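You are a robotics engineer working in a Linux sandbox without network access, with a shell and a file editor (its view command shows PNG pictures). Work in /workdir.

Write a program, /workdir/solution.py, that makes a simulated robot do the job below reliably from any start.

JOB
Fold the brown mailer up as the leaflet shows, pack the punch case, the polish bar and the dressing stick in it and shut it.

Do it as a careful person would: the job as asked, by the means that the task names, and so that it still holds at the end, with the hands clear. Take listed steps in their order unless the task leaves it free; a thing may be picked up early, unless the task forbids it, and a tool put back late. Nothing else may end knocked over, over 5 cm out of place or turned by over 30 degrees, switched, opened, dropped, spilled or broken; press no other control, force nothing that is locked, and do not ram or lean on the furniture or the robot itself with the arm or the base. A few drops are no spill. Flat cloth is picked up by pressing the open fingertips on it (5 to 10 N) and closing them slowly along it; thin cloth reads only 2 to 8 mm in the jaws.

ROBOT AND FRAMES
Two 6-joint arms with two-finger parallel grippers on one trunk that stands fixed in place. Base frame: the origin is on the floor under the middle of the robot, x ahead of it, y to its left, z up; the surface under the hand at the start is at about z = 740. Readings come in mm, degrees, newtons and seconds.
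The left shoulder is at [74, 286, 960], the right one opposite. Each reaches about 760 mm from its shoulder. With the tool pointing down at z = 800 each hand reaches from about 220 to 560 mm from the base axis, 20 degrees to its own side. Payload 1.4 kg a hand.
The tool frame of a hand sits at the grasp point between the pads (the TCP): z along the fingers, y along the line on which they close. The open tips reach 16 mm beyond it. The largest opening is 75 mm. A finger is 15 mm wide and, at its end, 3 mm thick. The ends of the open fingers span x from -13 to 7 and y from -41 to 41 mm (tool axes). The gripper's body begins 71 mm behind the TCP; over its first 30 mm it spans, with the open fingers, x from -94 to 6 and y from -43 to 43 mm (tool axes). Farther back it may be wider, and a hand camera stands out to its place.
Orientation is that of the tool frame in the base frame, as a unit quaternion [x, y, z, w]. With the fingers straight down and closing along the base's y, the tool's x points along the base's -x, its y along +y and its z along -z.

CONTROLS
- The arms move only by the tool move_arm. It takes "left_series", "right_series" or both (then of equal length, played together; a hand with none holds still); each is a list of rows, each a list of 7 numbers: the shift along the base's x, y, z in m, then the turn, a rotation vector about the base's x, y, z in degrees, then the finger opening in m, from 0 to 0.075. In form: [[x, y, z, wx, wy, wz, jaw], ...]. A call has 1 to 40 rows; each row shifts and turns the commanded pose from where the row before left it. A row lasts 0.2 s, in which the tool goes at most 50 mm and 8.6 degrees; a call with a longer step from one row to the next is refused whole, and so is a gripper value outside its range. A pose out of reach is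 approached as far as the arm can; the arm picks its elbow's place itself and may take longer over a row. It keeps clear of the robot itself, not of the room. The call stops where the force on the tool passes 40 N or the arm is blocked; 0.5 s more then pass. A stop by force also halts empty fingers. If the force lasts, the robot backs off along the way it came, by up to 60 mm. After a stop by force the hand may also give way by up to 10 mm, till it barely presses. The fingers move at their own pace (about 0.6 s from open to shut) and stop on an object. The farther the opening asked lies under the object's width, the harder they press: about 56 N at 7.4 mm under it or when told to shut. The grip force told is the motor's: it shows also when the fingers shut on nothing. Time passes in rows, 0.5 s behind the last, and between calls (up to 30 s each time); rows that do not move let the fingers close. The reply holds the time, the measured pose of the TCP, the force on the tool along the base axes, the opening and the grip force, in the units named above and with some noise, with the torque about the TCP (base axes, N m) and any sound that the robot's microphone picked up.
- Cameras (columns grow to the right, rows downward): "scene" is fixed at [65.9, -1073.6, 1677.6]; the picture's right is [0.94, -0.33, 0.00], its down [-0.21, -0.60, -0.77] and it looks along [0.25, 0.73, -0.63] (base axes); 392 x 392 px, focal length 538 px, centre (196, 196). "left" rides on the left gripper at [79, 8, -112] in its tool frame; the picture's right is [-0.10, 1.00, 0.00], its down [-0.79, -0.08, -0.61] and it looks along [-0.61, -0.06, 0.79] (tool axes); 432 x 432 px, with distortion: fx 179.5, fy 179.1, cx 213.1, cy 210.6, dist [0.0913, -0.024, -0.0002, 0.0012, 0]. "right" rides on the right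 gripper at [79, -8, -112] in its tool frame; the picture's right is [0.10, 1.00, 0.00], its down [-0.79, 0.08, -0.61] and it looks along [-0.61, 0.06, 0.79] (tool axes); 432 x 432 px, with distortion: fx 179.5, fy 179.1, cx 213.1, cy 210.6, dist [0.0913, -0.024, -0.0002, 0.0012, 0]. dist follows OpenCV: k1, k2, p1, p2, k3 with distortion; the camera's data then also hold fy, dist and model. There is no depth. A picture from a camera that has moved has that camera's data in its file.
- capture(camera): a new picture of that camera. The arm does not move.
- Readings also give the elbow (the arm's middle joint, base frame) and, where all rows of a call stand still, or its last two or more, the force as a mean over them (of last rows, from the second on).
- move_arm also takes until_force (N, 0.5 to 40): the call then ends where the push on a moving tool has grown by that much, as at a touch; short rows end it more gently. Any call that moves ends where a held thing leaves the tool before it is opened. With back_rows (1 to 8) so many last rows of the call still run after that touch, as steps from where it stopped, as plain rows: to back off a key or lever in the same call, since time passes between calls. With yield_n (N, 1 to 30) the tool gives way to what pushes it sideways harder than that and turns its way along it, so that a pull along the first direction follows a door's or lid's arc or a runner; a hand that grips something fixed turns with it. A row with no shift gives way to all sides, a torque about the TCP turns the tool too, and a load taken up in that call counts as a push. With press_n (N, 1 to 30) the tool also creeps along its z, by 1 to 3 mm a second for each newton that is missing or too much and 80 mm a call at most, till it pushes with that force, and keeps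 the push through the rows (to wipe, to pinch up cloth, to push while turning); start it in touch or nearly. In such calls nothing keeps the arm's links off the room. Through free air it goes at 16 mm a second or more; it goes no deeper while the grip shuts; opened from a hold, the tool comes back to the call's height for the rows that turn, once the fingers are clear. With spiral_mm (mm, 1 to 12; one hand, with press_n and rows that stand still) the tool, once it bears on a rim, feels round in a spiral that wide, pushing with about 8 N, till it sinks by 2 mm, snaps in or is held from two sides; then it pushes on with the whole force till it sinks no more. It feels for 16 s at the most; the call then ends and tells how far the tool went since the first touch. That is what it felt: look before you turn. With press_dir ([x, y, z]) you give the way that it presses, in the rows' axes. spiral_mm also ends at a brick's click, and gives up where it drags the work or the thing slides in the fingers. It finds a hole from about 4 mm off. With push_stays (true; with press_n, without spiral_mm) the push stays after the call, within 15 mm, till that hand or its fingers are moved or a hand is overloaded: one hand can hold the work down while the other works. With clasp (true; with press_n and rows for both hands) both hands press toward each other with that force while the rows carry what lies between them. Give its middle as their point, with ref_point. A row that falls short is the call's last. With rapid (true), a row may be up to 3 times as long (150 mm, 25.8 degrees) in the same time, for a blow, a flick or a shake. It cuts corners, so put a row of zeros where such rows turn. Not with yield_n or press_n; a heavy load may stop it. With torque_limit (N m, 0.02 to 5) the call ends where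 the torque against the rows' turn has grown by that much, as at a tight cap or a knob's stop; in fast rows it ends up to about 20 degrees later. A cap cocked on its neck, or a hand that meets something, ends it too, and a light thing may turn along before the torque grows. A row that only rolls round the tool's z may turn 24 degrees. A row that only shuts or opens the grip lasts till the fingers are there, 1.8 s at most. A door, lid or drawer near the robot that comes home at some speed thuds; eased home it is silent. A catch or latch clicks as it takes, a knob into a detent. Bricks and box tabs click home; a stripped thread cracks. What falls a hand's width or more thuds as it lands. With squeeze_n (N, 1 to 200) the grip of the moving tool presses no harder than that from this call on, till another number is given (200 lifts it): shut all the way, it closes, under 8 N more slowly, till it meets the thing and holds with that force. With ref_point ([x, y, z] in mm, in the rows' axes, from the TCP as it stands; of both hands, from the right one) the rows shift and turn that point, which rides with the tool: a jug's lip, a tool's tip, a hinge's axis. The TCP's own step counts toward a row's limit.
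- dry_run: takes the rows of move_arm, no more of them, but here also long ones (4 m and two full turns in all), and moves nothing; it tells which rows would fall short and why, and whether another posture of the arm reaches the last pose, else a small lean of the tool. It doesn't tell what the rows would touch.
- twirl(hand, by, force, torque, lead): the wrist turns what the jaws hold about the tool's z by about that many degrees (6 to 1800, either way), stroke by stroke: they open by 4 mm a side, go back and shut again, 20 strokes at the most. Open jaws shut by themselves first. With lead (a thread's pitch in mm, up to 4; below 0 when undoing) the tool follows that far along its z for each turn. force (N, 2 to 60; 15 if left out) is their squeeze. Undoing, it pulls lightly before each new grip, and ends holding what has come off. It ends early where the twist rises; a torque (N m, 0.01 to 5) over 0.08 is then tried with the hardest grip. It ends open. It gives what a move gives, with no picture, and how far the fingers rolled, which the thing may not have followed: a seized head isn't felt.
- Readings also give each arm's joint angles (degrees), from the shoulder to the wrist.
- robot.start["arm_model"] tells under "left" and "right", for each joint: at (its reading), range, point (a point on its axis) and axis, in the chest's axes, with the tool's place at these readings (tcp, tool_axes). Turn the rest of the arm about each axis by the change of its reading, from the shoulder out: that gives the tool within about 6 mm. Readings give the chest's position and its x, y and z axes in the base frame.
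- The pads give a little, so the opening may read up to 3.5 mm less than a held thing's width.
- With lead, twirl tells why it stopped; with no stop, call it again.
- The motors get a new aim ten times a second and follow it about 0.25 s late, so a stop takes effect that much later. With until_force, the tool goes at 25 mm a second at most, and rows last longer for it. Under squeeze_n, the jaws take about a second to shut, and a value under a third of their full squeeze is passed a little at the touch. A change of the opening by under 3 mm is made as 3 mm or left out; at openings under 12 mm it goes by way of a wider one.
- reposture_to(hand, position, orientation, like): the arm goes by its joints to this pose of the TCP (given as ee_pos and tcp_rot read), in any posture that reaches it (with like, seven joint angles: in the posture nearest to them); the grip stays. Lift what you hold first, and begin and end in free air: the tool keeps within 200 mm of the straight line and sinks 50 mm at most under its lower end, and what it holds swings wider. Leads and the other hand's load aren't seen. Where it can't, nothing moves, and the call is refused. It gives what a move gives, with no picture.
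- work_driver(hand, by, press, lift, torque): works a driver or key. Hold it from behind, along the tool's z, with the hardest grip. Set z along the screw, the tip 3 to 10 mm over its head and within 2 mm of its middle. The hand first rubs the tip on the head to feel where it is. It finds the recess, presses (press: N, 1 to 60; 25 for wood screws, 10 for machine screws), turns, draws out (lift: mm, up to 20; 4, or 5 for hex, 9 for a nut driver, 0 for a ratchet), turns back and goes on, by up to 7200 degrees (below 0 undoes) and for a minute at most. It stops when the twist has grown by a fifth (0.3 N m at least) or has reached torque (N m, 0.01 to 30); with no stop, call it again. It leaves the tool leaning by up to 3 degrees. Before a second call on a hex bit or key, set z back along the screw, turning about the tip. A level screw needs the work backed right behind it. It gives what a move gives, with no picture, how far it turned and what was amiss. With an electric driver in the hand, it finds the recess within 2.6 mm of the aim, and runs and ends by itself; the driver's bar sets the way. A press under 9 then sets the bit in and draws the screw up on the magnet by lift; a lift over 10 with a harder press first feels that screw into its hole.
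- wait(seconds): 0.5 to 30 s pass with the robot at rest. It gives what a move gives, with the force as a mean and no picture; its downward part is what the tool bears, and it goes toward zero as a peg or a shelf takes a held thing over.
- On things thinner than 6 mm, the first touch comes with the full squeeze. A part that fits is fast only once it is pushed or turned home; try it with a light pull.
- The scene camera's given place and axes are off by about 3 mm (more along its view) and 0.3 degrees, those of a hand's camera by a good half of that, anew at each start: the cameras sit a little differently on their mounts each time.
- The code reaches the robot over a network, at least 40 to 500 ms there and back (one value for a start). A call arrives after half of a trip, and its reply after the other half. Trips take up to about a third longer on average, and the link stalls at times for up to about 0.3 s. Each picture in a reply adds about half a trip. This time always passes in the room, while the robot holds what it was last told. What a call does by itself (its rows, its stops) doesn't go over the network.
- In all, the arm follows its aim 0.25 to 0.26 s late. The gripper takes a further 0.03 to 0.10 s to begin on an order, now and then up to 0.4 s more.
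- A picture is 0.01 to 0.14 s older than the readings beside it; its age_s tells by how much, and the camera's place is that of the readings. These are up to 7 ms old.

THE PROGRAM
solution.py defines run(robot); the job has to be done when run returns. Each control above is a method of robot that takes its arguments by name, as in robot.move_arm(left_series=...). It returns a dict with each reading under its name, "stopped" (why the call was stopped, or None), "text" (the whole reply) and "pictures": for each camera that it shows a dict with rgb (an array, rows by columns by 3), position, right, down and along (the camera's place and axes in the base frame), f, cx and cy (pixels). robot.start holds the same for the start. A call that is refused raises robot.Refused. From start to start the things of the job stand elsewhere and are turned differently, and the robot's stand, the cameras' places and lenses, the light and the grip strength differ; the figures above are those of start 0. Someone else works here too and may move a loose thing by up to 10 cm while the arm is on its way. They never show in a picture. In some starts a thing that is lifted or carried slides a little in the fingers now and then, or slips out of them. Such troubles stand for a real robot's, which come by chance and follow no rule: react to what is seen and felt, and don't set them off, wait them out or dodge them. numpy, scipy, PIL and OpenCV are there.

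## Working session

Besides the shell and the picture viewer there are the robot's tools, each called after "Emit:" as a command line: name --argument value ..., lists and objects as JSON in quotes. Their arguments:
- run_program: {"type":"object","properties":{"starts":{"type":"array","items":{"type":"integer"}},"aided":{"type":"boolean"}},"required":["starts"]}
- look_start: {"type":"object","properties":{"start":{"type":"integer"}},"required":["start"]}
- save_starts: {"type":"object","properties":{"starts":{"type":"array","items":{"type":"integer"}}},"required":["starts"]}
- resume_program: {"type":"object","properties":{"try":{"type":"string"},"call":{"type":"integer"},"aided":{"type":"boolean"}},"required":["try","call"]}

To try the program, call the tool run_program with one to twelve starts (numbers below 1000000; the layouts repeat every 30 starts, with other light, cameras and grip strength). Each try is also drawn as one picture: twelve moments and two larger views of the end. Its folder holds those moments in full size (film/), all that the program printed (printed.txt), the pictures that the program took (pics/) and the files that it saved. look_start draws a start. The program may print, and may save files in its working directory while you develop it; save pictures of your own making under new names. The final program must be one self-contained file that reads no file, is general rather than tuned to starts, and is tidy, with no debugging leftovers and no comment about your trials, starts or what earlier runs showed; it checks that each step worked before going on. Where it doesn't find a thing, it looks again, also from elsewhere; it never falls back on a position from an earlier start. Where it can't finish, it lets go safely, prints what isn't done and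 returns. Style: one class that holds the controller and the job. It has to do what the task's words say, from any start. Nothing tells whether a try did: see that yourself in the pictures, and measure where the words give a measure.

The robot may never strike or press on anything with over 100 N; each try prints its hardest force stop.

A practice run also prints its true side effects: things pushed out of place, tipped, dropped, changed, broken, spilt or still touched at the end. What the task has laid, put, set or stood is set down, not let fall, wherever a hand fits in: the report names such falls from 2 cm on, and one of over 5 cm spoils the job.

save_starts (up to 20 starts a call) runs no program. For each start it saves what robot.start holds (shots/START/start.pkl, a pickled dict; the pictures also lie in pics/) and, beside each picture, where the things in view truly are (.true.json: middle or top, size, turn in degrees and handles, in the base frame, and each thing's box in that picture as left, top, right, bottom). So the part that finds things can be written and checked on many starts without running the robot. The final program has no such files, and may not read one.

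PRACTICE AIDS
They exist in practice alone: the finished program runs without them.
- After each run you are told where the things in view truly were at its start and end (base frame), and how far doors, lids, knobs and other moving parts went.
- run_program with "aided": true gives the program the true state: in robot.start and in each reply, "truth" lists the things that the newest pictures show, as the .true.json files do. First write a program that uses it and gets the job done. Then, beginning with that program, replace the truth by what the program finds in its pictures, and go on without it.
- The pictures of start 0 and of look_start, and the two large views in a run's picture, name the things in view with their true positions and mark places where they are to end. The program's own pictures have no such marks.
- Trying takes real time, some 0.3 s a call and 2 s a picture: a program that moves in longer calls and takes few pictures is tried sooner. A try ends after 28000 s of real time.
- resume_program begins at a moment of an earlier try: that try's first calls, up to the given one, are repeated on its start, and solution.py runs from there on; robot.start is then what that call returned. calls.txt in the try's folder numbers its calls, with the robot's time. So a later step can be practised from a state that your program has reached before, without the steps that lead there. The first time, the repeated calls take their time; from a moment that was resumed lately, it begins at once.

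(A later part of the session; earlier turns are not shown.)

```bash
cd /workdir && cat src/a_head.py
```

```text
"""Folds the brown mailer as its leaflet shows, packs three things in it and shuts it.

Lengths are in mm, angles in degrees, forces in N and moments in N m.  A side is +1 (left) or -1
(right) and names a hand as well as a half of the mailer.  The mailer frame lies on the table under
the middle of the mailer's bottom, with x toward the lid and y to the left.
"""
import re
from collections import Counter, namedtuple
from itertools import permutations

import cv2
import numpy as np
from scipy.linalg import block_diag
from scipy.optimize import least_squares
from scipy.spatial.transform import Rotation

SIDES = (1, -1)
HAND = {1: "left", -1: "right"}
TABLE = 740.0
UP = np.array([0.0, 0.0, 1.0])
ZERO = np.zeros(3)
EYE = np.eye(3)
CELL = 5.0                       # the floor map, of where the table is free, has cells of this size
CELLS = np.stack(np.meshgrid(np.arange(80, 900, CELL), np.arange(-600, 601, CELL), [TABLE], indexing="ij"), -1)[:, :, 0]


def rot(vector):
    return cv2.Rodrigues(np.radians(np.asarray(vector, float)))[0]


def rot_vector(matrix):
    return Rotation.from_matrix(matrix).as_rotvec(degrees=True)


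def rx(angle):
    return rot((angle, 0, 0))


def ry(angle):
    return rot((0, angle, 0))


def rz(angle):
    return rot((0, 0, angle))


def sin(angle):
    return np.sin(np.radians(angle))


def cos(angle):
    return np.cos(np.radians(angle))


def bearing(x, y):
    return np.degrees(np.arctan2(y, x))


def norm(vectors):
    return np.linalg.norm(vectors, axis=-1)


def unit(vectors):
    return vectors / (norm(vectors)[..., None] + 1e-9)


def sweep(start, end, step):
    """Evenly spaced values after start, up to and including end."""
    return np.linspace(start, end, int(np.ceil(abs(end - start) / step + 1e-6)) + 1)[1:]


# ---------------------------------------------------------------------------------------- the arms

DOWN = np.diag([-1.0, 1.0, -1.0])
TIP = (-1, 0, 16)                # middle of the shut fingertips, in tool axes
CORNER = (7, 0, 16)              # their corner on the camera's side
ON_PACK = (-15, 0, 16)           # where the middle of a held pack is
UPPER_ARM, FOREARM, ELBOW_KINK, WRIST = 264.0, 252.24, 13.76, 74.0
JOINT_LOW = np.array([-148, -88, 20, -88, 2, -118])
JOINT_HIGH = np.array([173, 118, 175, 88, 178, 118])
STIFFNESS = np.radians([80, 80, 80, 10, 10, 10])             # N m for each degree
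STICTION = np.array([0.26, 0.40, 0.42, 0.30, 0.32, 0.32])    # what a joint trails by
FLEX = np.array([0, 0.04, 0.04, 0.28, 0.6, 0.1])             # degrees for each N m, beyond what the motor reads
HANG = np.array([0, 0.08, 0.03, 0.14, 0.06, 0.25])           # the play that weight takes up
BACKLASH = np.array([0.11, 0.04, 0.05, 0.05, 0.01, 0.04])    # the play that motion takes up
WEIGHTS = np.array([11.3, 6.2, 7.0, 6.9])                    # at the elbow, the wrist's two joints and the hand
# Likely size of an arm's errors: joint zeros, shift and turn of its foot, shift and turn of its camera.
ARM_ERROR = np.array([0.5, 1, 1, 2, 2, 2] + [6] * 3 + [0.5] * 3 + [2] * 3 + [0.2] * 3)

# Poses from which the hands picture the flat blank: fingertip x, y, z, lean back, lean out, turn.
SURVEY = [(370, 190, 930, 8, 35, 0), (300, 80, 900, -10, 70, 30), (340, 240, 810, -10, 40, 70),
          (400, 200, 820, -10, -10, 30), (300, 160, 940, 10, -10, 10), (400, 100, 820, 40, 10, 30),
          (380, 100, 820, 40, 40, -90), (340, 160, 900, 20, 0, -120), (400, 390, 950, 0, 0, -90),
          (380, 120, 820, 10, 60, -110), (320, 160, 860, 30, 70, -30), (400, 280, 860, 40, 70, 30),
          (420, 160, 820, -10, 10, -50)]
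SEARCH = [(400, 390, 950, 0, 0, -90), (370, 260, 950, 15, 10, -90), (370, 300, 930, 30, 0, 0), (300, 300, 930, -10, 0, 0)]

# Where a hand is to be.  jaw None keeps the opening; load is the force and moment it is to exert.
Pose = namedtuple("Pose", "tcp axes jaw load", defaults=(None, np.zeros(6)))
# A hand's picture, with the links' angles and the camera's given place and axes in the tool frame.
Shot = namedtuple("Shot", "side q picture mount mount_axes")


def arm_foot(side):
    return np.array([60.0, 300.0 * side, 960.0])


def arm_chain(side, q):
    """A point on each joint's axis, the axes, and the tool's place and axes at these joint angles."""
    swing = rz(-side * q[0])
    shoulder = arm_foot(side) + swing @ (20, 0, 0)
    elbow = shoulder + swing @ ry(q[1]) @ UP * UPPER_ARM
    pitch = elbow + swing @ ry(q[1] + q[2] - ELBOW_KINK) @ UP * FOREARM
    pitched = swing @ ry(q[1] + q[2] + q[3] - 180)
    wrist = pitch - pitched[:, 2] * WRIST
    tilted = pitched @ rx(side * (q[4] - 90))
    tool = tilted @ rz(side * q[5]) @ DOWN
    points = np.array([arm_foot(side), shoulder, elbow, pitch, wrist, wrist])
    axes = np.array([-side * UP, *[swing[:, 1]] * 3, side * pitched[:, 0], side * tilted[:, 2]])
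    return points, axes, wrist + tool @ (44, 0, 166.3), tool


def tool_at(side, q):
    return arm_chain(side, q)[2:]


def joints_for(side, tcp, axes):
    """Joint angles for a tool pose; beyond the arm's reach, those of the stretched arm."""
    wrist = tcp - axes @ (44, 0, 166.3) - arm_foot(side)
    swing = bearing(*wrist[:2])
    pitch, tilt, roll = Rotation.from_matrix(rz(-swing) @ axes @ DOWN).as_euler("YXZ", degrees=True)
    out, high = norm(wrist[:2]) - 20 + WRIST * sin(pitch), wrist[2] + WRIST * cos(pitch)
    bend = (out ** 2 + high ** 2 - UPPER_ARM ** 2 - FOREARM ** 2) / (2 * UPPER_ARM * FOREARM)
    bend = np.degrees(np.arccos(np.clip(bend, -1, 1)))
    shoulder = bearing(high, out) - bearing(UPPER_ARM + FOREARM * cos(bend), FOREARM * sin(bend))
    elbow = bend + ELBOW_KINK
    return np.array([-side * swing, shoulder, elbow, pitch + 180 - shoulder - elbow,
                     90 + side * tilt, side * roll])


def joint_room(side, pose):
    """How far the nearest joint is from its end at this pose."""
    q = joints_for(side, pose.tcp, pose.axes)
    return min((q - JOINT_LOW).min(), (JOINT_HIGH - q).min())


def sag(side, q):
    """How far the links hang beyond what the motors read."""
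    points, axes, tcp, tool = arm_chain(side, q)
    loads = np.vstack([points[2:5], tcp + tool @ (-40, 0, -90)])
    levers = np.array([WEIGHTS[first:] @ (loads[first:] - point) for first, point in zip((0, 0, 1, 2, 3, 3), points)])
    torque = (levers[:, 0] * axes[:, 1] - levers[:, 1] * axes[:, 0]) / 1000
    return FLEX * torque + HANG * np.tanh(torque / 0.1)


def true_tool(side, q, error):
    """Where the tool really is when the links stand at q."""
    tcp, axes = tool_at(side, q + error[:6])
    turn = rot(error[9:12])
    return arm_foot(side) + turn @ (tcp - arm_foot(side)) + error[6:9], turn @ axes


def true_camera(shot, error):
    """Where a hand's camera really was for a shot, and its axes."""
    tcp, axes = true_tool(shot.side, shot.q, error)
    return tcp + axes @ (shot.mount + error[12:15]), axes @ rot(error[15:]) @ shot.mount_axes


def hand_pose(point, turn=EYE, jaw=None, spot=TIP, force=ZERO, moment=ZERO):
    """The hand, turned from straight down, with its spot (tool axes) at point and exerting force there."""
    axes = turn @ DOWN
    lever = axes @ spot
    return Pose(np.asarray(point) - lever, axes, jaw, np.r_[force, moment + np.cross(lever, force) / 1000])


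def posture(side, x, y, z, back, out, yaw, jaw=0):
    """A pose told for the left hand and mirrored for the right."""
    return hand_pose((x, y * side, z), ry(-back) @ rx(-side * out) @ rz(side * yaw), jaw)


def drawn_back(pose, distance, jaw=None):
    return Pose(pose.tcp - distance * pose.axes[:, 2], pose.axes, jaw)


def lifted(pose, height, jaw=None):
    return Pose(pose.tcp + height * UP, pose.axes, jaw)


# -------------------------------------------------------------------------------------- the mailer

HALF = 1.5                       # half the card's thickness
Panel = namedtuple("Panel", "parent hinge axis outline")


def draw_blank():
    """The panels of the flat blank, parents first.  A positive angle folds a panel up."""
    def whole(left):
        return left + [(x, -y) for x, y in left[::-1]]

    panels = {
        "base": (None, (0, 0), (0, 0), whole([(-59, 98), (59, 98)])),
        "front": ("base", (-59, 0), (0, 1),
                  whole([(-121.5, 0.5), (-124.4, 7.1), (-131.5, 10), (-131.5, 95), (-59, 95)])),
        "back": ("base", (59, 0), (0, -1), whole([(59, 95), (131.7, 95)])),
        "lid": ("back", (131.7, 0), (0, -1), whole([(131.7, 87.3), (246.7, 87.3)])),
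        "tuck": ("lid", (246.7, 0), (0, -1), whole([(246.7, 85), (290, 83), (305, 78), (311, 70), (313, 60)])),
    }
    ear = [(130, 95), (127.5, 125), (113.5, 150.3), (65, 150.3), (61.5, 146.5), (61.5, 95)]
    wing = [(133.5, 87.3), (135.5, 100), (140, 110), (147, 120), (157, 131), (170, 143), (181, 152),
            (216, 152), (238, 87.3)]
    inner = [(56, 178.2), (54.3, 249.3), (41, 249.3), (41, 253), (21, 253), (21, 249.3)]
    halves = {
        "front ear": ("front", 95, [(-x, y) for x, y in ear]),
        "back ear": ("back", 95, ear),
        "wing": ("lid", 87.3, wing),
        "outer": ("base", 98, [(-59.7, 98), (-59.7, 171.3), (59.7, 171.3), (59.7, 98)]),
        "top": ("outer", 171.3, [(-57, 171.3), (-57, 178.2), (57, 178.2), (57, 171.3)]),
        "inner": ("top", 178.2, inner + [(-x, y) for x, y in inner[::-1]]),
    }
    for side in SIDES:
        for name, (parent, hinge, outline) in halves.items():
            panels[name, side] = ((parent, side) if parent in halves else parent, (0, side * hinge), (side, 0),
                                  [(x, side * y) for x, y in outline])
    return {name: Panel(parent, np.array([*hinge, HALF]), np.array([*axis, 0.0]), np.array(outline, float))
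            for name, (parent, hinge, axis, outline) in panels.items()}


PANELS = draw_blank()
CREASES = list(PANELS)[1:]
FLAT = dict.fromkeys(CREASES, 0.0)
# The packs in the order of the task, with their length, width and height.
PACKS = {"punch case": (125, 42, 17), "polish bar": (110, 36, 17), "dressing stick": (100, 25, 17)}
# How the hand leans back, leans out and turns while it pushes an ear in, by the ear's angle.
EAR_LEANS = {"back": [(-20, 0, 35, 30), (45, 5, 35, 35), (90, 22, 32, 52), (130, 30, 30, 65), (155, 32, 30, 70)],
             "front": [(-20, 10, 25, 55), (45, 10, 22, 58), (90, 8, 20, 65), (155, 2, 22, 70)]}
WALL_UP, EAR_IN, WING_IN, LID_SHUT = 62, 68, 78, 80          # angles from which a fold counts as made


def wall_moment(angle):
    return 0.0052 * (0.4 * angle + 8)


def lid_moment(angle):
    return np.interp(angle, (0, 13, 60, 90), (0, 0.16, 0.19, 0.25))


def tuck_moment(angle):
    """What it takes to bend the tuck flap on from where its first bend left it."""
    return np.interp(angle, (40, 79, 114), (0, 0.22, 0.26))


def mailer_frame(place):
    return rz(place[2]), np.array([place[0], place[1], TABLE])


def panel_frames(place, angles):
    """For each panel the turn and shift that take its points of the flat blank to the base frame."""
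    frames = {"base": mailer_frame(place)}
    for name in CREASES:
        panel = PANELS[name]
        turn, shift = frames[panel.parent]
        fold = rot(panel.axis * angles[name])
        frames[name] = turn @ fold, turn @ (panel.hinge - fold @ panel.hinge) + shift
    return frames


def lineage(name):
    """The creases that move a panel."""
    return [] if name == "base" else [name] + lineage(PANELS[name].parent)


def rim_samples(outline, step):
    """Points along a polygon and the outward normals there."""
    winding = np.sign(cv2.contourArea(outline.astype(np.float32), True))
    points, normals = [], []
    for a, b in zip(outline, np.roll(outline, -1, 0)):
        count = round(norm(b - a) / step)
        points += [[*(a + (b - a) * (i + 0.5) / count), HALF] for i in range(count)]
        normals += [winding * unit(np.array([b[1] - a[1], a[0] - b[0], 0]))] * count
    return np.array(points), np.array(normals)


def stencil(outline):
    """The polygon as a mask with cells of 1 mm, and the place of the first cell."""
    corner = np.floor(outline.min(0)) - 2
    mask = np.zeros(np.ceil(outline.max(0) - corner + 3).astype(int)[::-1], np.uint8)
    return cv2.fillPoly(mask, [np.round(16 * (outline - corner)).astype(np.int32)], 1, shift=4), corner


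RIMS = {name: rim_samples(panel.outline, 6) for name, panel in PANELS.items()}
STENCILS = {name: stencil(panel.outline) for name, panel in PANELS.items()}
RIM_PANEL = np.concatenate([[i] * len(RIMS[name][0]) for i, name in enumerate(PANELS)])
MOVED_BY = np.array([[crease in lineage(name) for crease in CREASES] for name in PANELS])


def first_hit(eye, points, frames):
    """The panel (-1: none) that the ray from eye through each point meets first, and how far along."""
    hit, reach = np.full(len(points), -1), np.full(len(points), np.inf)
    for i, (name, (turn, shift)) in enumerate(frames.items()):
        start, ray = (eye - shift) @ turn, (points - eye) @ turn
        along = (HALF - start[2]) / (ray[:, 2] + 1e-9)
        mask, corner = STENCILS[name]
        cell = np.clip(start[:2] + along[:, None] * ray[:, :2] - corner + 0.5, 0, np.array(mask.shape[::-1]) - 1)
        nearer = (mask[cell[:, 1].astype(int), cell[:, 0].astype(int)] > 0) & (along > 0) & (along < reach)
        hit[nearer], reach[nearer] = i, along[nearer]
    return hit, reach
```

```bash
cd /workdir && cat src/b_pics.py
```

```text
# ------------------------------------------------------------------------------------ the pictures

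# A picture with the camera's true place and axes (columns: right, down, along) and maps made from it.
View = namedtuple("View", "picture eye axes card table warmth slope")
# Edges of the mailer that a view should show: points, their image normals, panels, and which have no card behind.
Edges = namedtuple("Edges", "points normals panels open")


def tints(rgb):
    """Red over green, green over blue, and the brightness of each pixel."""
    red, green, blue = np.moveaxis(cv2.GaussianBlur(rgb.astype(np.float32), (0, 0), 0.6), 2, 0)
    total = red + green + blue + 20
    return (red - green) / total, (green - blue) / total, total


def make_view(picture, eye, axes):
    rgb = picture["rgb"].astype(np.float32)
    warm, yellow, total = tints(rgb)
    card = (warm > 0.005) & (warm < 0.17) & (yellow > 0.04) & (yellow < 0.2) & (warm + 0.5 * yellow > 0.055)
    table = (warm < -0.02) & (yellow > -0.025) & (total > 140)
    light = np.log(cv2.GaussianBlur(rgb, (0, 0), 0.8) + 15)
    dx, dy = (cv2.Sobel(light, -1, *order, scale=1 / 8) for order in ((1, 0), (0, 1)))
    slope = np.dstack([(dx * dx).mean(2), (dx * dy).mean(2), (dy * dy).mean(2)])
    return View(picture, eye, axes, card.astype(np.float32), table.astype(np.float32),
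                rgb @ np.float32([1, -0.5, -0.5]), slope)


def paint(view, name):
    """The pixels with the colour that tells a pack."""
    warm, yellow, _ = tints(view.picture["rgb"])
    return {"punch case": (warm > 0.2) & (yellow < 0.08), "polish bar": (yellow < -0.12) & (warm < -0.04),
            "dressing stick": (yellow > 0.15) & (yellow - warm > 0.13)}[name].astype(np.float32)


def project(view, points):
    """Pixels of points; those behind the camera or far to its side land outside the picture."""
    picture, local = view.picture, (points - view.eye) @ view.axes
    x, y = np.moveaxis(local[..., :2] / np.maximum(local[..., 2:], 1), -1, 0)
    k1, k2, p1, p2, _ = picture.get("dist", np.zeros(5))
    r2 = np.minimum(x * x + y * y, 3.2)
    gain = 1 + k1 * r2 + k2 * r2 * r2 + 2 * np.clip(p1 * y + p2 * x, -0.1, 0.1)
    return np.stack([picture["f"] * (x * gain + p2 * r2) + picture["cx"],
                     picture.get("fy", picture["f"]) * (y * gain + p1 * r2) + picture["cy"]], -1)


def sample(image, pixels):
    """The image at an array (rows, columns, 2) of pixels; zero outside it."""
    return cv2.remap(image, np.clip(pixels, -9, 9999).astype(np.float32), None, cv2.INTER_LINEAR)


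def visible_edges(view, frames):
    """The samples of the panels' rims that should show as an edge in this view."""
    points = np.vstack([RIMS[name][0] @ turn.T + shift for name, (turn, shift) in frames.items()])
    outward = np.vstack([RIMS[name][1] @ turn.T for name, (turn, _) in frames.items()])
    faces = np.array([turn[:, 2] for turn, _ in frames.values()])
    face, ray = faces[RIM_PANEL], points - view.eye
    along = np.cross(face, outward)
    across = unit(np.cross(ray, along))
    across *= np.sign((across * outward).sum(1))[:, None]
    gap = across * (2 * norm(ray) / view.picture["f"])[:, None]
    inside, depth = first_hit(view.eye, points - gap, frames)
    outside, beyond = first_hit(view.eye, points + gap, frames)
    steps = (abs((faces[outside] * face).sum(1)) < 0.8) | ((beyond - np.minimum(depth, 9)) * norm(ray) > 20)
    points = points + HALF * face * np.sign((across * face).sum(1))[:, None]
    pixels = project(view, points)
    seen = (inside == RIM_PANEL) & (outside != RIM_PANEL) & ((outside < 0) | steps) & (beyond > 0.97)
    seen &= (pixels > 3).all(1) & (pixels < np.array(view.card.shape[::-1]) - 4).all(1)
    tangent, out = project(view, points + along) - pixels, project(view, points + across) - pixels
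    normals = unit(tangent[:, ::-1] * (1, -1))
    normals *= np.sign((normals * out).sum(1))[:, None]
    seen &= norm(tangent) * norm(ray) / view.picture["f"] > 0.3
    return Edges(points[seen], normals[seen], RIM_PANEL[seen], outside[seen] < 0)


def profile(view, edges, offsets):
    """Pixels across each edge, and how steeply the picture changes there in that direction."""
    pixels = project(view, edges.points)[:, None] + offsets[:, None] * edges.normals[:, None]
    nx, ny = edges.normals.T
    weights = np.stack([nx * nx, 2 * nx * ny, ny * ny], 1)[:, None]
    return pixels, np.sqrt(np.maximum((sample(view.slope, pixels) * weights).sum(2), 0))


def find_edges(view, edges, reach):
    """Where the picture has each edge, within reach pixels, and the weight that finding deserves."""
    offsets = np.arange(-reach - 4, reach + 4.1, 0.5)
    pixels, slope = profile(view, edges, offsets)
    card, table = (np.cumsum(sample(image, pixels), 1) for image in (view.card, view.table))
    at, rows = np.arange(8, len(offsets) - 8), np.arange(len(pixels))
    card_in, card_out = (card[:, at - 2] - card[:, at - 8]) / 6, (card[:, at + 7] - card[:, at + 1]) / 6
    table_out = (table[:, at + 7] - table[:, at + 1]) / 6
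    farther = 0.2 * abs(offsets[at]) / reach

    # Card against the table: the middle of the change in colour.
    score = card_in * table_out * edges.open[:, None] - farther
    sharp, best = score.max(1) > 0.5, at[score.argmax(1)]
    run = sample(view.warmth, pixels)[rows[:, None], best[:, None] + np.arange(-8, 9)]
    first, last = run[:, :3].mean(1, keepdims=True), run[:, -3:].mean(1, keepdims=True)
    by_colour = offsets[best] - 4.25 + 0.5 * np.clip((run - last) / (first - last + 1e-3), -0.2, 1.2).sum(1)

    # Card against anything else: the steepest change.
    peaks = (slope[:, at] >= slope[:, at - 1]) & (slope[:, at] >= slope[:, at + 1])
    score = np.minimum(slope[:, at] / 0.08, 1) * peaks * card_in * np.maximum(card_out, edges.open[:, None])
    score -= 2 * farther
    offset = np.where(sharp, by_colour, offsets[at[score.argmax(1)]])
    weight = np.where(sharp, 1.0, 0.4 * (score.max(1) > 0.25))
    return project(view, edges.points) + offset[:, None] * edges.normals, weight


def edge_system(view, place, angles, reach, sharp_only=False):
    """Normal equations that pull the model onto a view: for its place, its creases and the camera."""
    frames = panel_frames(place, angles)
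    edges = visible_edges(view, frames)
    if not len(edges.points):
        return np.zeros((0, 9 + len(CREASES))), np.zeros(0), np.zeros(0)
    found, weight = find_edges(view, edges, reach)
    points, pixels = edges.points, project(view, edges.points)
    pull = np.stack([((project(view, points + d) - pixels) * edges.normals).sum(1) for d in EYE], 1)

    def about(origin):
        return np.radians(np.cross(points - origin, pull))

    columns = [pull[:, :2], about(frames["base"][1])[:, 2]]
    for i, name in enumerate(CREASES):
        turn, shift = frames[name]
        columns.append(about(turn @ PANELS[name].hinge + shift) @ turn @ PANELS[name].axis * MOVED_BY[edges.panels, i])
    rows = np.column_stack(columns + [-pull, -about(view.eye)])
    used = weight > (0.9 if sharp_only else 0)
    return rows[used], ((found - pixels) * edges.normals).sum(1)[used], weight[used]


def robust_step(rows, misses, weight, scale, doubt, strayed):
    """Least squares that outliers do not sway, held by doubt to where it was before it strayed."""
    step = np.zeros(rows.shape[1])
    for width in scale * np.array([4, 2, 1, 1, 1]):
        trust = (weight / 0.7) ** 2 / (1 + ((misses - rows @ step) / width) ** 2) ** 2
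        information = rows.T @ (rows * trust[:, None]) + np.diag(doubt ** -2.0)
        step = np.linalg.solve(information, rows.T @ (trust * misses) - strayed / doubt ** 2)
    return step, information


def fit_camera(view, place):
    """The view with its camera moved to where it saw the flat blank from, and how well that is known."""
    doubt, strayed = np.array([30.0] * 3 + [8.0] * 3), np.zeros(6)
    for reach in (16, 12, 8, 5, 3, 3):
        rows, misses, weight = edge_system(view, place, FLAT, reach, True)
        step, information = robust_step(rows[:, -6:], misses, weight, max(1, reach / 4), doubt, strayed)
        view = view._replace(eye=view.eye + step[:3], axes=rot(step[3:]) @ view.axes)
        strayed += step
    return view, information, np.sum(abs(misses) < 1)


def fit_mailer(views, place, angles, doubts, reaches=(10, 6, 4, 3)):
    """The place and crease angles near those given that fit the views best."""
    size = 3 + len(CREASES)
    doubt = np.r_[10, 10, 3, [doubts[name] for name in CREASES], np.tile([0.8] * 3 + [0.15] * 3, len(views))]
    strayed = np.zeros(len(doubt))
    for reach in reaches:
        systems = [edge_system(view, place, angles, reach) for view in views]
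        rows = np.hstack([np.vstack([system[0][:, :size] for system in systems]),
                          block_diag(*[system[0][:, size:] for system in systems])])
        misses, weight = (np.concatenate([system[i] for system in systems]) for i in (1, 2))
        step = robust_step(rows, misses, weight, max(1, reach / 4), doubt, strayed)[0]
        strayed += step
        place, angles = place + step[:3], {name: angles[name] + turn for name, turn in zip(CREASES, step[3:])}
        views = [view._replace(eye=view.eye + moved[:3], axes=rot(moved[3:]) @ view.axes)
                 for view, moved in zip(views, step[size:].reshape(-1, 6))]
    return place, angles


def search_place(views, place, angles, reach, swing):
    """The place within reach and swing where the outline best parts card from table, and its score."""
    frames, probes = panel_frames(place, angles), []
    turn, origin = frames["base"]
    for view in views:
        if reach > 100:
            points = np.vstack([RIMS[name][0] + depth * RIMS[name][1] for name in PANELS for depth in (-18, 18)])
            points = points[::3] @ turn.T + origin
        else:
            edges = visible_edges(view, frames)
            rim, ray = edges.points[edges.open][::2], edges.points[edges.open][::2] - view.eye
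            out = edges.normals[edges.open][::2] @ view.axes[:, :2].T * norm(ray)[:, None] / view.picture["f"]
            points = np.vstack([rim + depth * out for depth in (-9, -3, 3, 9)])
        if len(points):
            sign = np.where(first_hit(view.eye, points, frames)[0] >= 0, 1.0, -1.0)
            probes.append((view, view.card - view.table, (points - origin) @ turn, sign))
    best, step = (0.0, tuple(place)), reach / 7
    for count in (7, 3, 3):
        x0, y0, yaw0 = best[1]
        grid = np.arange(-count, count + 1)
        shifts = np.array([(x0 + step * i, y0 + step * j, TABLE) for i in grid for j in grid])
        for yaw in yaw0 + grid * step * swing / reach:
            scores = sum(sample(image, project(view, shifts[:, None] + points @ rz(yaw).T)) @ sign
                         for view, image, points, sign in probes) + np.zeros(len(shifts))
            best = max(best, (scores.max(), (*shifts[scores.argmax(), :2], yaw)))
        step /= 3
    return np.array(best[1]), best[0] / max(1, sum(len(probe[3]) for probe in probes))


def fit_arms(sightings, errors, place):
    """The arms' errors and the blank's place that explain best from where the cameras saw the blank.

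    A sighting holds the shot, its view as fit_camera moved it, how well that is known, and the place
    that the blank was taken to have.  Also returns how far off each sighting stays, in standard errors.
    """
    size, whitening = len(ARM_ERROR), []
    for shot, view, information, _ in sightings:
        points, axes = arm_chain(shot.side, shot.q)[:2]
        play = 0.1 * np.hstack([np.radians(np.cross(axes, view.eye - points)), axes])
        scatter = np.linalg.inv(information) + play.T @ play + np.diag([0.3] * 3 + [0.03] * 3) ** 2
        whitening.append(np.linalg.inv(np.linalg.cholesky(scatter)))

    def unpack(values):
        return {1: values[:size], -1: values[size:2 * size]}, values[2 * size:]

    def misses(values):
        errors, place = unpack(values)
        for (shot, view, _, taken), white in zip(sightings, whitening):
            eye, axes = true_camera(shot, errors[shot.side])
            turn = rz(taken[2] - place[2])
            eye = turn @ (eye - mailer_frame(place)[1]) + mailer_frame(taken)[1]
            yield white @ np.r_[eye - view.eye, rot_vector(turn @ axes @ view.axes.T)]

    values = np.r_[errors[1], errors[-1], place]
    for width in (100, 20, 6):
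        trust = [1 / np.hypot(1, (norm(miss) / width) ** 2) for miss in misses(values)]
        values = least_squares(lambda v: np.r_[np.ravel([t * miss for t, miss in zip(trust, misses(v))]),
                                               v[:2 * size] / np.tile(ARM_ERROR, 2)], values, max_nfev=2).x
    return *unpack(values), norm(np.array(list(misses(values))))


def on_map(outlines, margin=0):
    """The cells of the floor map within margin of these polygons."""
    mask = np.zeros(CELLS.shape[:2], np.uint8)
    for outline in outlines:
        corners = [np.round((outline[:, 1::-1] - CELLS[0, 0, 1::-1]) / CELL).astype(np.int32)]
        cv2.polylines(cv2.fillPoly(mask, corners, 1), corners, True, 1, 1 + int(2 * margin / CELL))
    return mask > 0


def footprint(place, names=tuple(PANELS)):
    """The outlines of flat panels on the table."""
    return [PANELS[name].outline @ rz(place[2])[:2, :2].T + place[:2] for name in names]


def pack_outline(name, place):
    corners = np.array([(1, 1), (-1, 1), (-1, -1), (1, -1)]) * PACKS[name][:2] / 2
    return corners @ rz(place[2])[:2, :2].T + place[:2]


def map_floor(views, place):
    """Where the table top is free of all but the flat blank and the packs."""
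    bare = sum(sample(view.table, project(view, CELLS)) > 0.6 for view in views) >= 2
    bare = cv2.morphologyEx(np.uint8(bare), cv2.MORPH_OPEN, np.ones((3, 3))) > 0
    floor = np.uint8(bare | on_map(footprint(place)))
    floor = cv2.morphologyEx(floor, cv2.MORPH_CLOSE, cv2.getStructuringElement(cv2.MORPH_ELLIPSE, (15, 15)))
    floor[:np.argmax(bare.sum(1) * CELL > 200)] = 0
    return floor > 0


def find_pack(view, name, floor):
    """How well the view shows a pack lying on the floor map, and its x, y and turn."""
    height, (rim, normals) = PACKS[name][2], rim_samples(pack_outline(name, ZERO), 8)
    colour = paint(view, name)
    ground = np.maximum(view.table, cv2.morphologyEx(view.card * (1 - colour), cv2.MORPH_OPEN, np.ones((7, 7))))
    marked = sample(colour, project(view, CELLS + height * UP)) * floor
    count, _, sizes, middles = cv2.connectedComponentsWithStats(cv2.dilate(np.uint8(marked > 0.5), None, iterations=3))

    def scores(centres, yaw, depths):
        points, out = centres[:, None] + (rim * (1, 1, 0)) @ rz(yaw).T, normals @ rz(yaw).T
        points[..., 2] += height * (((view.eye - points) * out).sum(2) < 0)
        return sum(sample(ground, project(view, points + depth * out))
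                   - sample(ground, project(view, points - depth * out)) for depth in depths).mean(1) / len(depths)

    found = [(0.0, (0, 0, 0))]
    for blob in 1 + np.argsort(-sizes[1:, cv2.CC_STAT_AREA])[:3]:
        best = (-1, (*(CELLS[0, 0, :2] + CELL * middles[blob, ::-1]), 0))
        for step, steps, turns, depths in ((6, 7, range(0, 180, 6), (8,)), (2, 3, range(-6, 7, 2), (2, 5)),
                                           (0.7, 2, (-1.4, -0.7, 0, 0.7, 1.4), (1, 2.5, 4))):
            x0, y0, yaw0 = best[1]
            grid = step * np.arange(-steps, steps + 1)
            centres = np.array([(x0 + dx, y0 + dy, TABLE) for dx in grid for dy in grid])
            trials = {yaw0 + turn: scores(centres, yaw0 + turn, depths) for turn in turns}
            best = max((score.max(), (*centres[score.argmax(), :2], yaw)) for yaw, score in trials.items())
        x, y, yaw = best[1]
        top = (np.vstack([rim * share for share in (0.3, 0.6, 0.85)]) * (1, 1, 0)) @ rz(yaw).T + (x, y, TABLE + height)
        if sample(colour, project(view, top[None])).mean() > 0.15:
            found.append((scores(np.array([(x, y, TABLE)]), yaw, (5,))[0], best[1]))
    return max(found)
```

```bash
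cd /workdir && cat src/c_arm.py src/d_eye.py
```

```text
class Packer:
    """Drives the two arms, keeps track of the mailer and the packs, and does the job."""

    def __init__(self, robot):
        self.robot, self.reading = robot, robot.start
        self.error = {side: np.zeros(len(ARM_ERROR)) for side in SIDES}
        self.aim, self.sent, self.trend, self.trim = {}, {}, {}, {}
        for side in SIDES:
            self.take_over(side)
        self.clicks = 0
        self.place, self.angles = np.array([340.0, 0.0, 0.0]), dict(FLAT)
        self.packs, self.packed, self.locked = {}, [], []
        self.lead, self.stations, self.floor = -1, {}, None
        self.tries = Counter()

    # ---------------------------------------------------------------------------------- controller

    def read_tool(self, side):
        return (np.array(self.reading[HAND[side] + "_ee_pos"]),
                Rotation.from_quat(self.reading[HAND[side] + "_tcp_rot"]).as_matrix())

    def opening(self, side):
        return self.reading[HAND[side] + "_gripper_width"]

    def joints(self, side):
        return joints_for(side, *self.read_tool(side)) - BACKLASH * self.trend[side]

    def links(self, side):
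        return self.joints(side) + sag(side, self.joints(side))

    def pose(self, side):
        return Pose(*true_tool(side, self.links(side), self.error[side]))

    def joints_to(self, side, pose):
        """What the joints read when the hand is truly at this pose."""
        error, foot = self.error[side], arm_foot(side)
        back = rot(-error[9:12])
        q = joints_for(side, foot + back @ (pose.tcp - error[6:9] - foot), back @ pose.axes) - error[:6]
        return q - sag(side, q)

    def take_over(self, side):
        """Goes on from where the hand is measured to be, as the robot does after a stop."""
        jaw = self.aim[side].jaw if side in self.aim else self.opening(side)
        self.trend[side], self.trim[side] = np.zeros(6), np.zeros(6)
        self.aim[side], self.sent[side] = self.pose(side)._replace(jaw=jaw), self.read_tool(side)

    def row_to(self, side, pose):
        """The next row.  It leads the soft joints by what friction and the load hold them back."""
        q = self.joints_to(side, pose)
        self.trend[side] = np.clip(self.trend[side] + 10 * (q - self.joints_to(side, self.aim[side])), -1, 1)
        points, axes, tcp, _ = arm_chain(side, q)
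        torque = np.cross(axes, (tcp - points) / 1000) @ pose.load[:3] + axes @ pose.load[3:]
        tcp, axes = tool_at(side, q + STICTION * self.trend[side] + self.trim[side] + torque / STIFFNESS)
        shift, turn = tcp - self.sent[side][0], rot_vector(axes @ self.sent[side][1].T)
        self.aim[side], self.sent[side] = pose, (tcp, axes)
        return np.r_[shift / 1000, turn, np.clip(pose.jaw, 0, 75) / 1000]

    def play(self, steps, squeeze=None):
        """Runs each hand through its poses, one to a row.  Raises when the arm meets something hard."""
        options = {} if squeeze is None else {"squeeze_n": squeeze}
        done, count = 0, max(map(len, steps.values()))
        while done < count:
            series, marks = {side: [] for side in steps}, []
            while done < count and len(marks) < 32:
                rows = {side: self.row_to(side, poses[min(done, len(poses) - 1)]) for side, poses in steps.items()}
                parts = 1 + int(max(max(norm(row[:3]) / 0.048, norm(row[3:6]) / 8.4) for row in rows.values()))
                done += 1
                marks += [done] * parts
                for side, row in rows.items():
                    series[side] += [[*(row[:6] / parts), row[6]]] * parts
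            self.reading = self.robot.move_arm(
                **{HAND[side] + "_series": rows for side, rows in series.items()}, **options)
            text, stopped = self.reading["text"], self.reading["stopped"]
            self.clicks += "click" in text
            if stopped or "out of reach" in text:
                for side in SIDES:
                    if side in steps or f"({HAND[side]} hand)" in text:
                        self.take_over(side)
                row = re.search(r"stopped in row (\d+).*left the tool", text)
                if stopped and not row:
                    raise RuntimeError(f"the arm was stopped: {stopped}")
                if row:
                    done = marks[min(int(row[1]), len(marks)) - 1]

    def move(self, side, *path, other=(), speed=35, rows=None, hold=0, squeeze=None):
        """Moves a hand (and the other one with it) in straight lines, at speed mm a row or in rows rows each."""
        steps = {}
        for hand, poses in ((side, path), (-side, other)):
            start = self.aim[hand]
            for end in poses:
                shift, turn = end.tcp - start.tcp, rot_vector(end.axes @ start.axes.T)
                load, jaw = end.load - start.load, start.jaw if end.jaw is None else end.jaw
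                count = rows or int(np.ceil(max(1, norm(shift) / speed, norm(turn) / 7 + norm(load[:3]) / 5)))
                steps.setdefault(hand, []).extend(
                    Pose(start.tcp + u * shift, rot(u * turn) @ start.axes, jaw, start.load + u * load)
                    for u in np.linspace(0, 1, count + 1)[1:])
                start = steps[hand][-1]
        self.play({hand: poses + poses[-1:] * hold for hand, poses in steps.items()}, squeeze)

    def travel(self, side, *path, other=(), hold=0):
        """Moves through free air, joint by joint."""
        steps = {}
        for hand, poses in ((side, path), (-side, other)):
            start = self.aim[hand]
            for end in poses:
                self.trim[hand] = np.zeros(6)
                q0, q1 = joints_for(hand, *start[:2]), joints_for(hand, *end[:2])
                count = 1 + int(max(abs(q1 - q0).max() / 7, norm(end.tcp - start.tcp) / 35))
                jaw = start.jaw if end.jaw is None else end.jaw
                steps.setdefault(hand, []).extend(
                    Pose(*tool_at(hand, q), jaw) for q in np.linspace(q0, q1, count + 1)[1:])
                start = steps[hand][-1]
        self.play({hand: poses + poses[-1:] * hold for hand, poses in steps.items()})

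    def settle(self, side):
        """Corrects, in free air, what the hand is still off its aim."""
        for _ in range(4):
            if norm(self.pose(side).tcp - self.aim[side].tcp) < 0.8:
                return
            miss = self.joints_to(side, self.aim[side]) - self.joints(side)
            trend = np.where(abs(miss) > 0.06, np.sign(miss), self.trend[side])
            self.trim[side] += np.where(trend == self.trend[side], miss, 0)
            self.trend[side] = trend
            self.move(side, self.aim[side], hold=1)

    def grip(self, side, jaw, squeeze=200, hold=3):
        self.move(side, self.aim[side]._replace(jaw=jaw), hold=hold, squeeze=squeeze)

    # -------------------------------------------------------------------------------------- seeing

    def shoot(self, side):
        picture = self.robot.capture(camera=HAND[side])["pictures"][HAND[side]]
        tcp, axes = self.read_tool(side)
        return Shot(side, self.links(side), picture, axes.T @ (picture["position"] - tcp),
                    axes.T @ np.column_stack([picture["right"], picture["down"], picture["along"]]))

    def view(self, shot):
        return make_view(shot.picture, *true_camera(shot, self.error[shot.side]))

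    def lookout(self, side):
        """Where a hand waits, with the mailer in its camera's view."""
        return posture(side, *SURVEY[0])

    def withdraw(self):
        self.travel(1, self.lookout(1), other=[self.lookout(-1)], hold=1)

    def survey(self):
        shots = []
        for spec in SURVEY:
            self.travel(1, posture(1, *spec, 75), other=[posture(-1, *spec, 75)], hold=2)
            shots += [self.shoot(side) for side in SIDES]
        self.withdraw()
        return shots

    def calibrate(self, shots):
        """Finds the flat blank and the arms' errors.  Tells whether the pictures agree on them."""
        self.place = max((search_place([self.view(shot)], (340, 0, 0), FLAT, 200, 50) for shot in shots[:2]),
                         key=lambda found: found[1])[0]
        for reach in (60, 0):
            sightings = []
            for shot in shots:
                view = self.view(shot)
                taken = search_place([view], self.place, FLAT, reach, 12)[0] if reach else self.place
                view, information, agreeing = fit_camera(view, taken)
                if agreeing > 40:
                    sightings.append((shot, view, information, taken))
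            if len(sightings) < len(shots) / 2:
                return False
            self.error, self.place, misses = fit_arms(sightings, self.error, self.place)
        return np.sum(misses < 6) > 0.7 * len(shots)

    def look(self):
        """Brings the mailer's place and crease angles up to date."""
        views = [self.view(self.shoot(side)) for side in SIDES]
        self.place, self.angles = fit_mailer(views, self.place, self.angles, dict.fromkeys(CREASES, 5))

    def side_of(self, name):
        return 1 if self.packs[name][1] > self.place[1] else -1

    def leaning_toward(self, side, point):
        """How the hand is turned to work at a point of the table: along the arm, and away from the mailer."""
        out = point - arm_foot(side)[:2]
        aside = np.interp(side * (point[1] - self.place[1]), (180, 280), (35, 0)) * bool(self.locked)
        return rz(bearing(*out)) @ ry(-np.interp(norm(out), (170, 300, 500, 625), (-20, 0, 15, 42))) @ rx(-side * aside)

    def look_for(self, name):
        """Finds a pack from above its last known place, or else from farther off."""
        side = self.side_of(name)
        point = self.packs[name][:2] + 35 * unit(self.packs[name][:2] - arm_foot(side)[:2])
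        poses = [(side, drawn_back(hand_pose((*point, TABLE), self.leaning_toward(side, point)), 130, 75))]
        poses += [(hand, posture(hand, *spec, 75)) for hand in (side, -side) for spec in SEARCH]
        for hand, pose in poses:
            self.travel(hand, pose, other=[self.lookout(-hand)], hold=2)
            score, place = find_pack(self.view(self.shoot(hand)), name, self.floor)
            if score > 0.7:
                self.packs[name] = np.array(place)
                return
        raise RuntimeError(f"the {name} is not to be seen")

    def sees_inside(self, side, name, level):
        """Whether this pack's colour shows inside the box."""
        view, (turn, origin) = self.view(self.shoot(side)), mailer_frame(self.place)
        grid = np.stack(np.meshgrid(np.arange(-54, 55, 3), np.arange(-84, 85, 3), [level + PACKS[name][2]]), -1)
        return 9 * sample(paint(view, name), project(view, grid[:, :, 0] @ turn.T + origin)).sum() > 300
```

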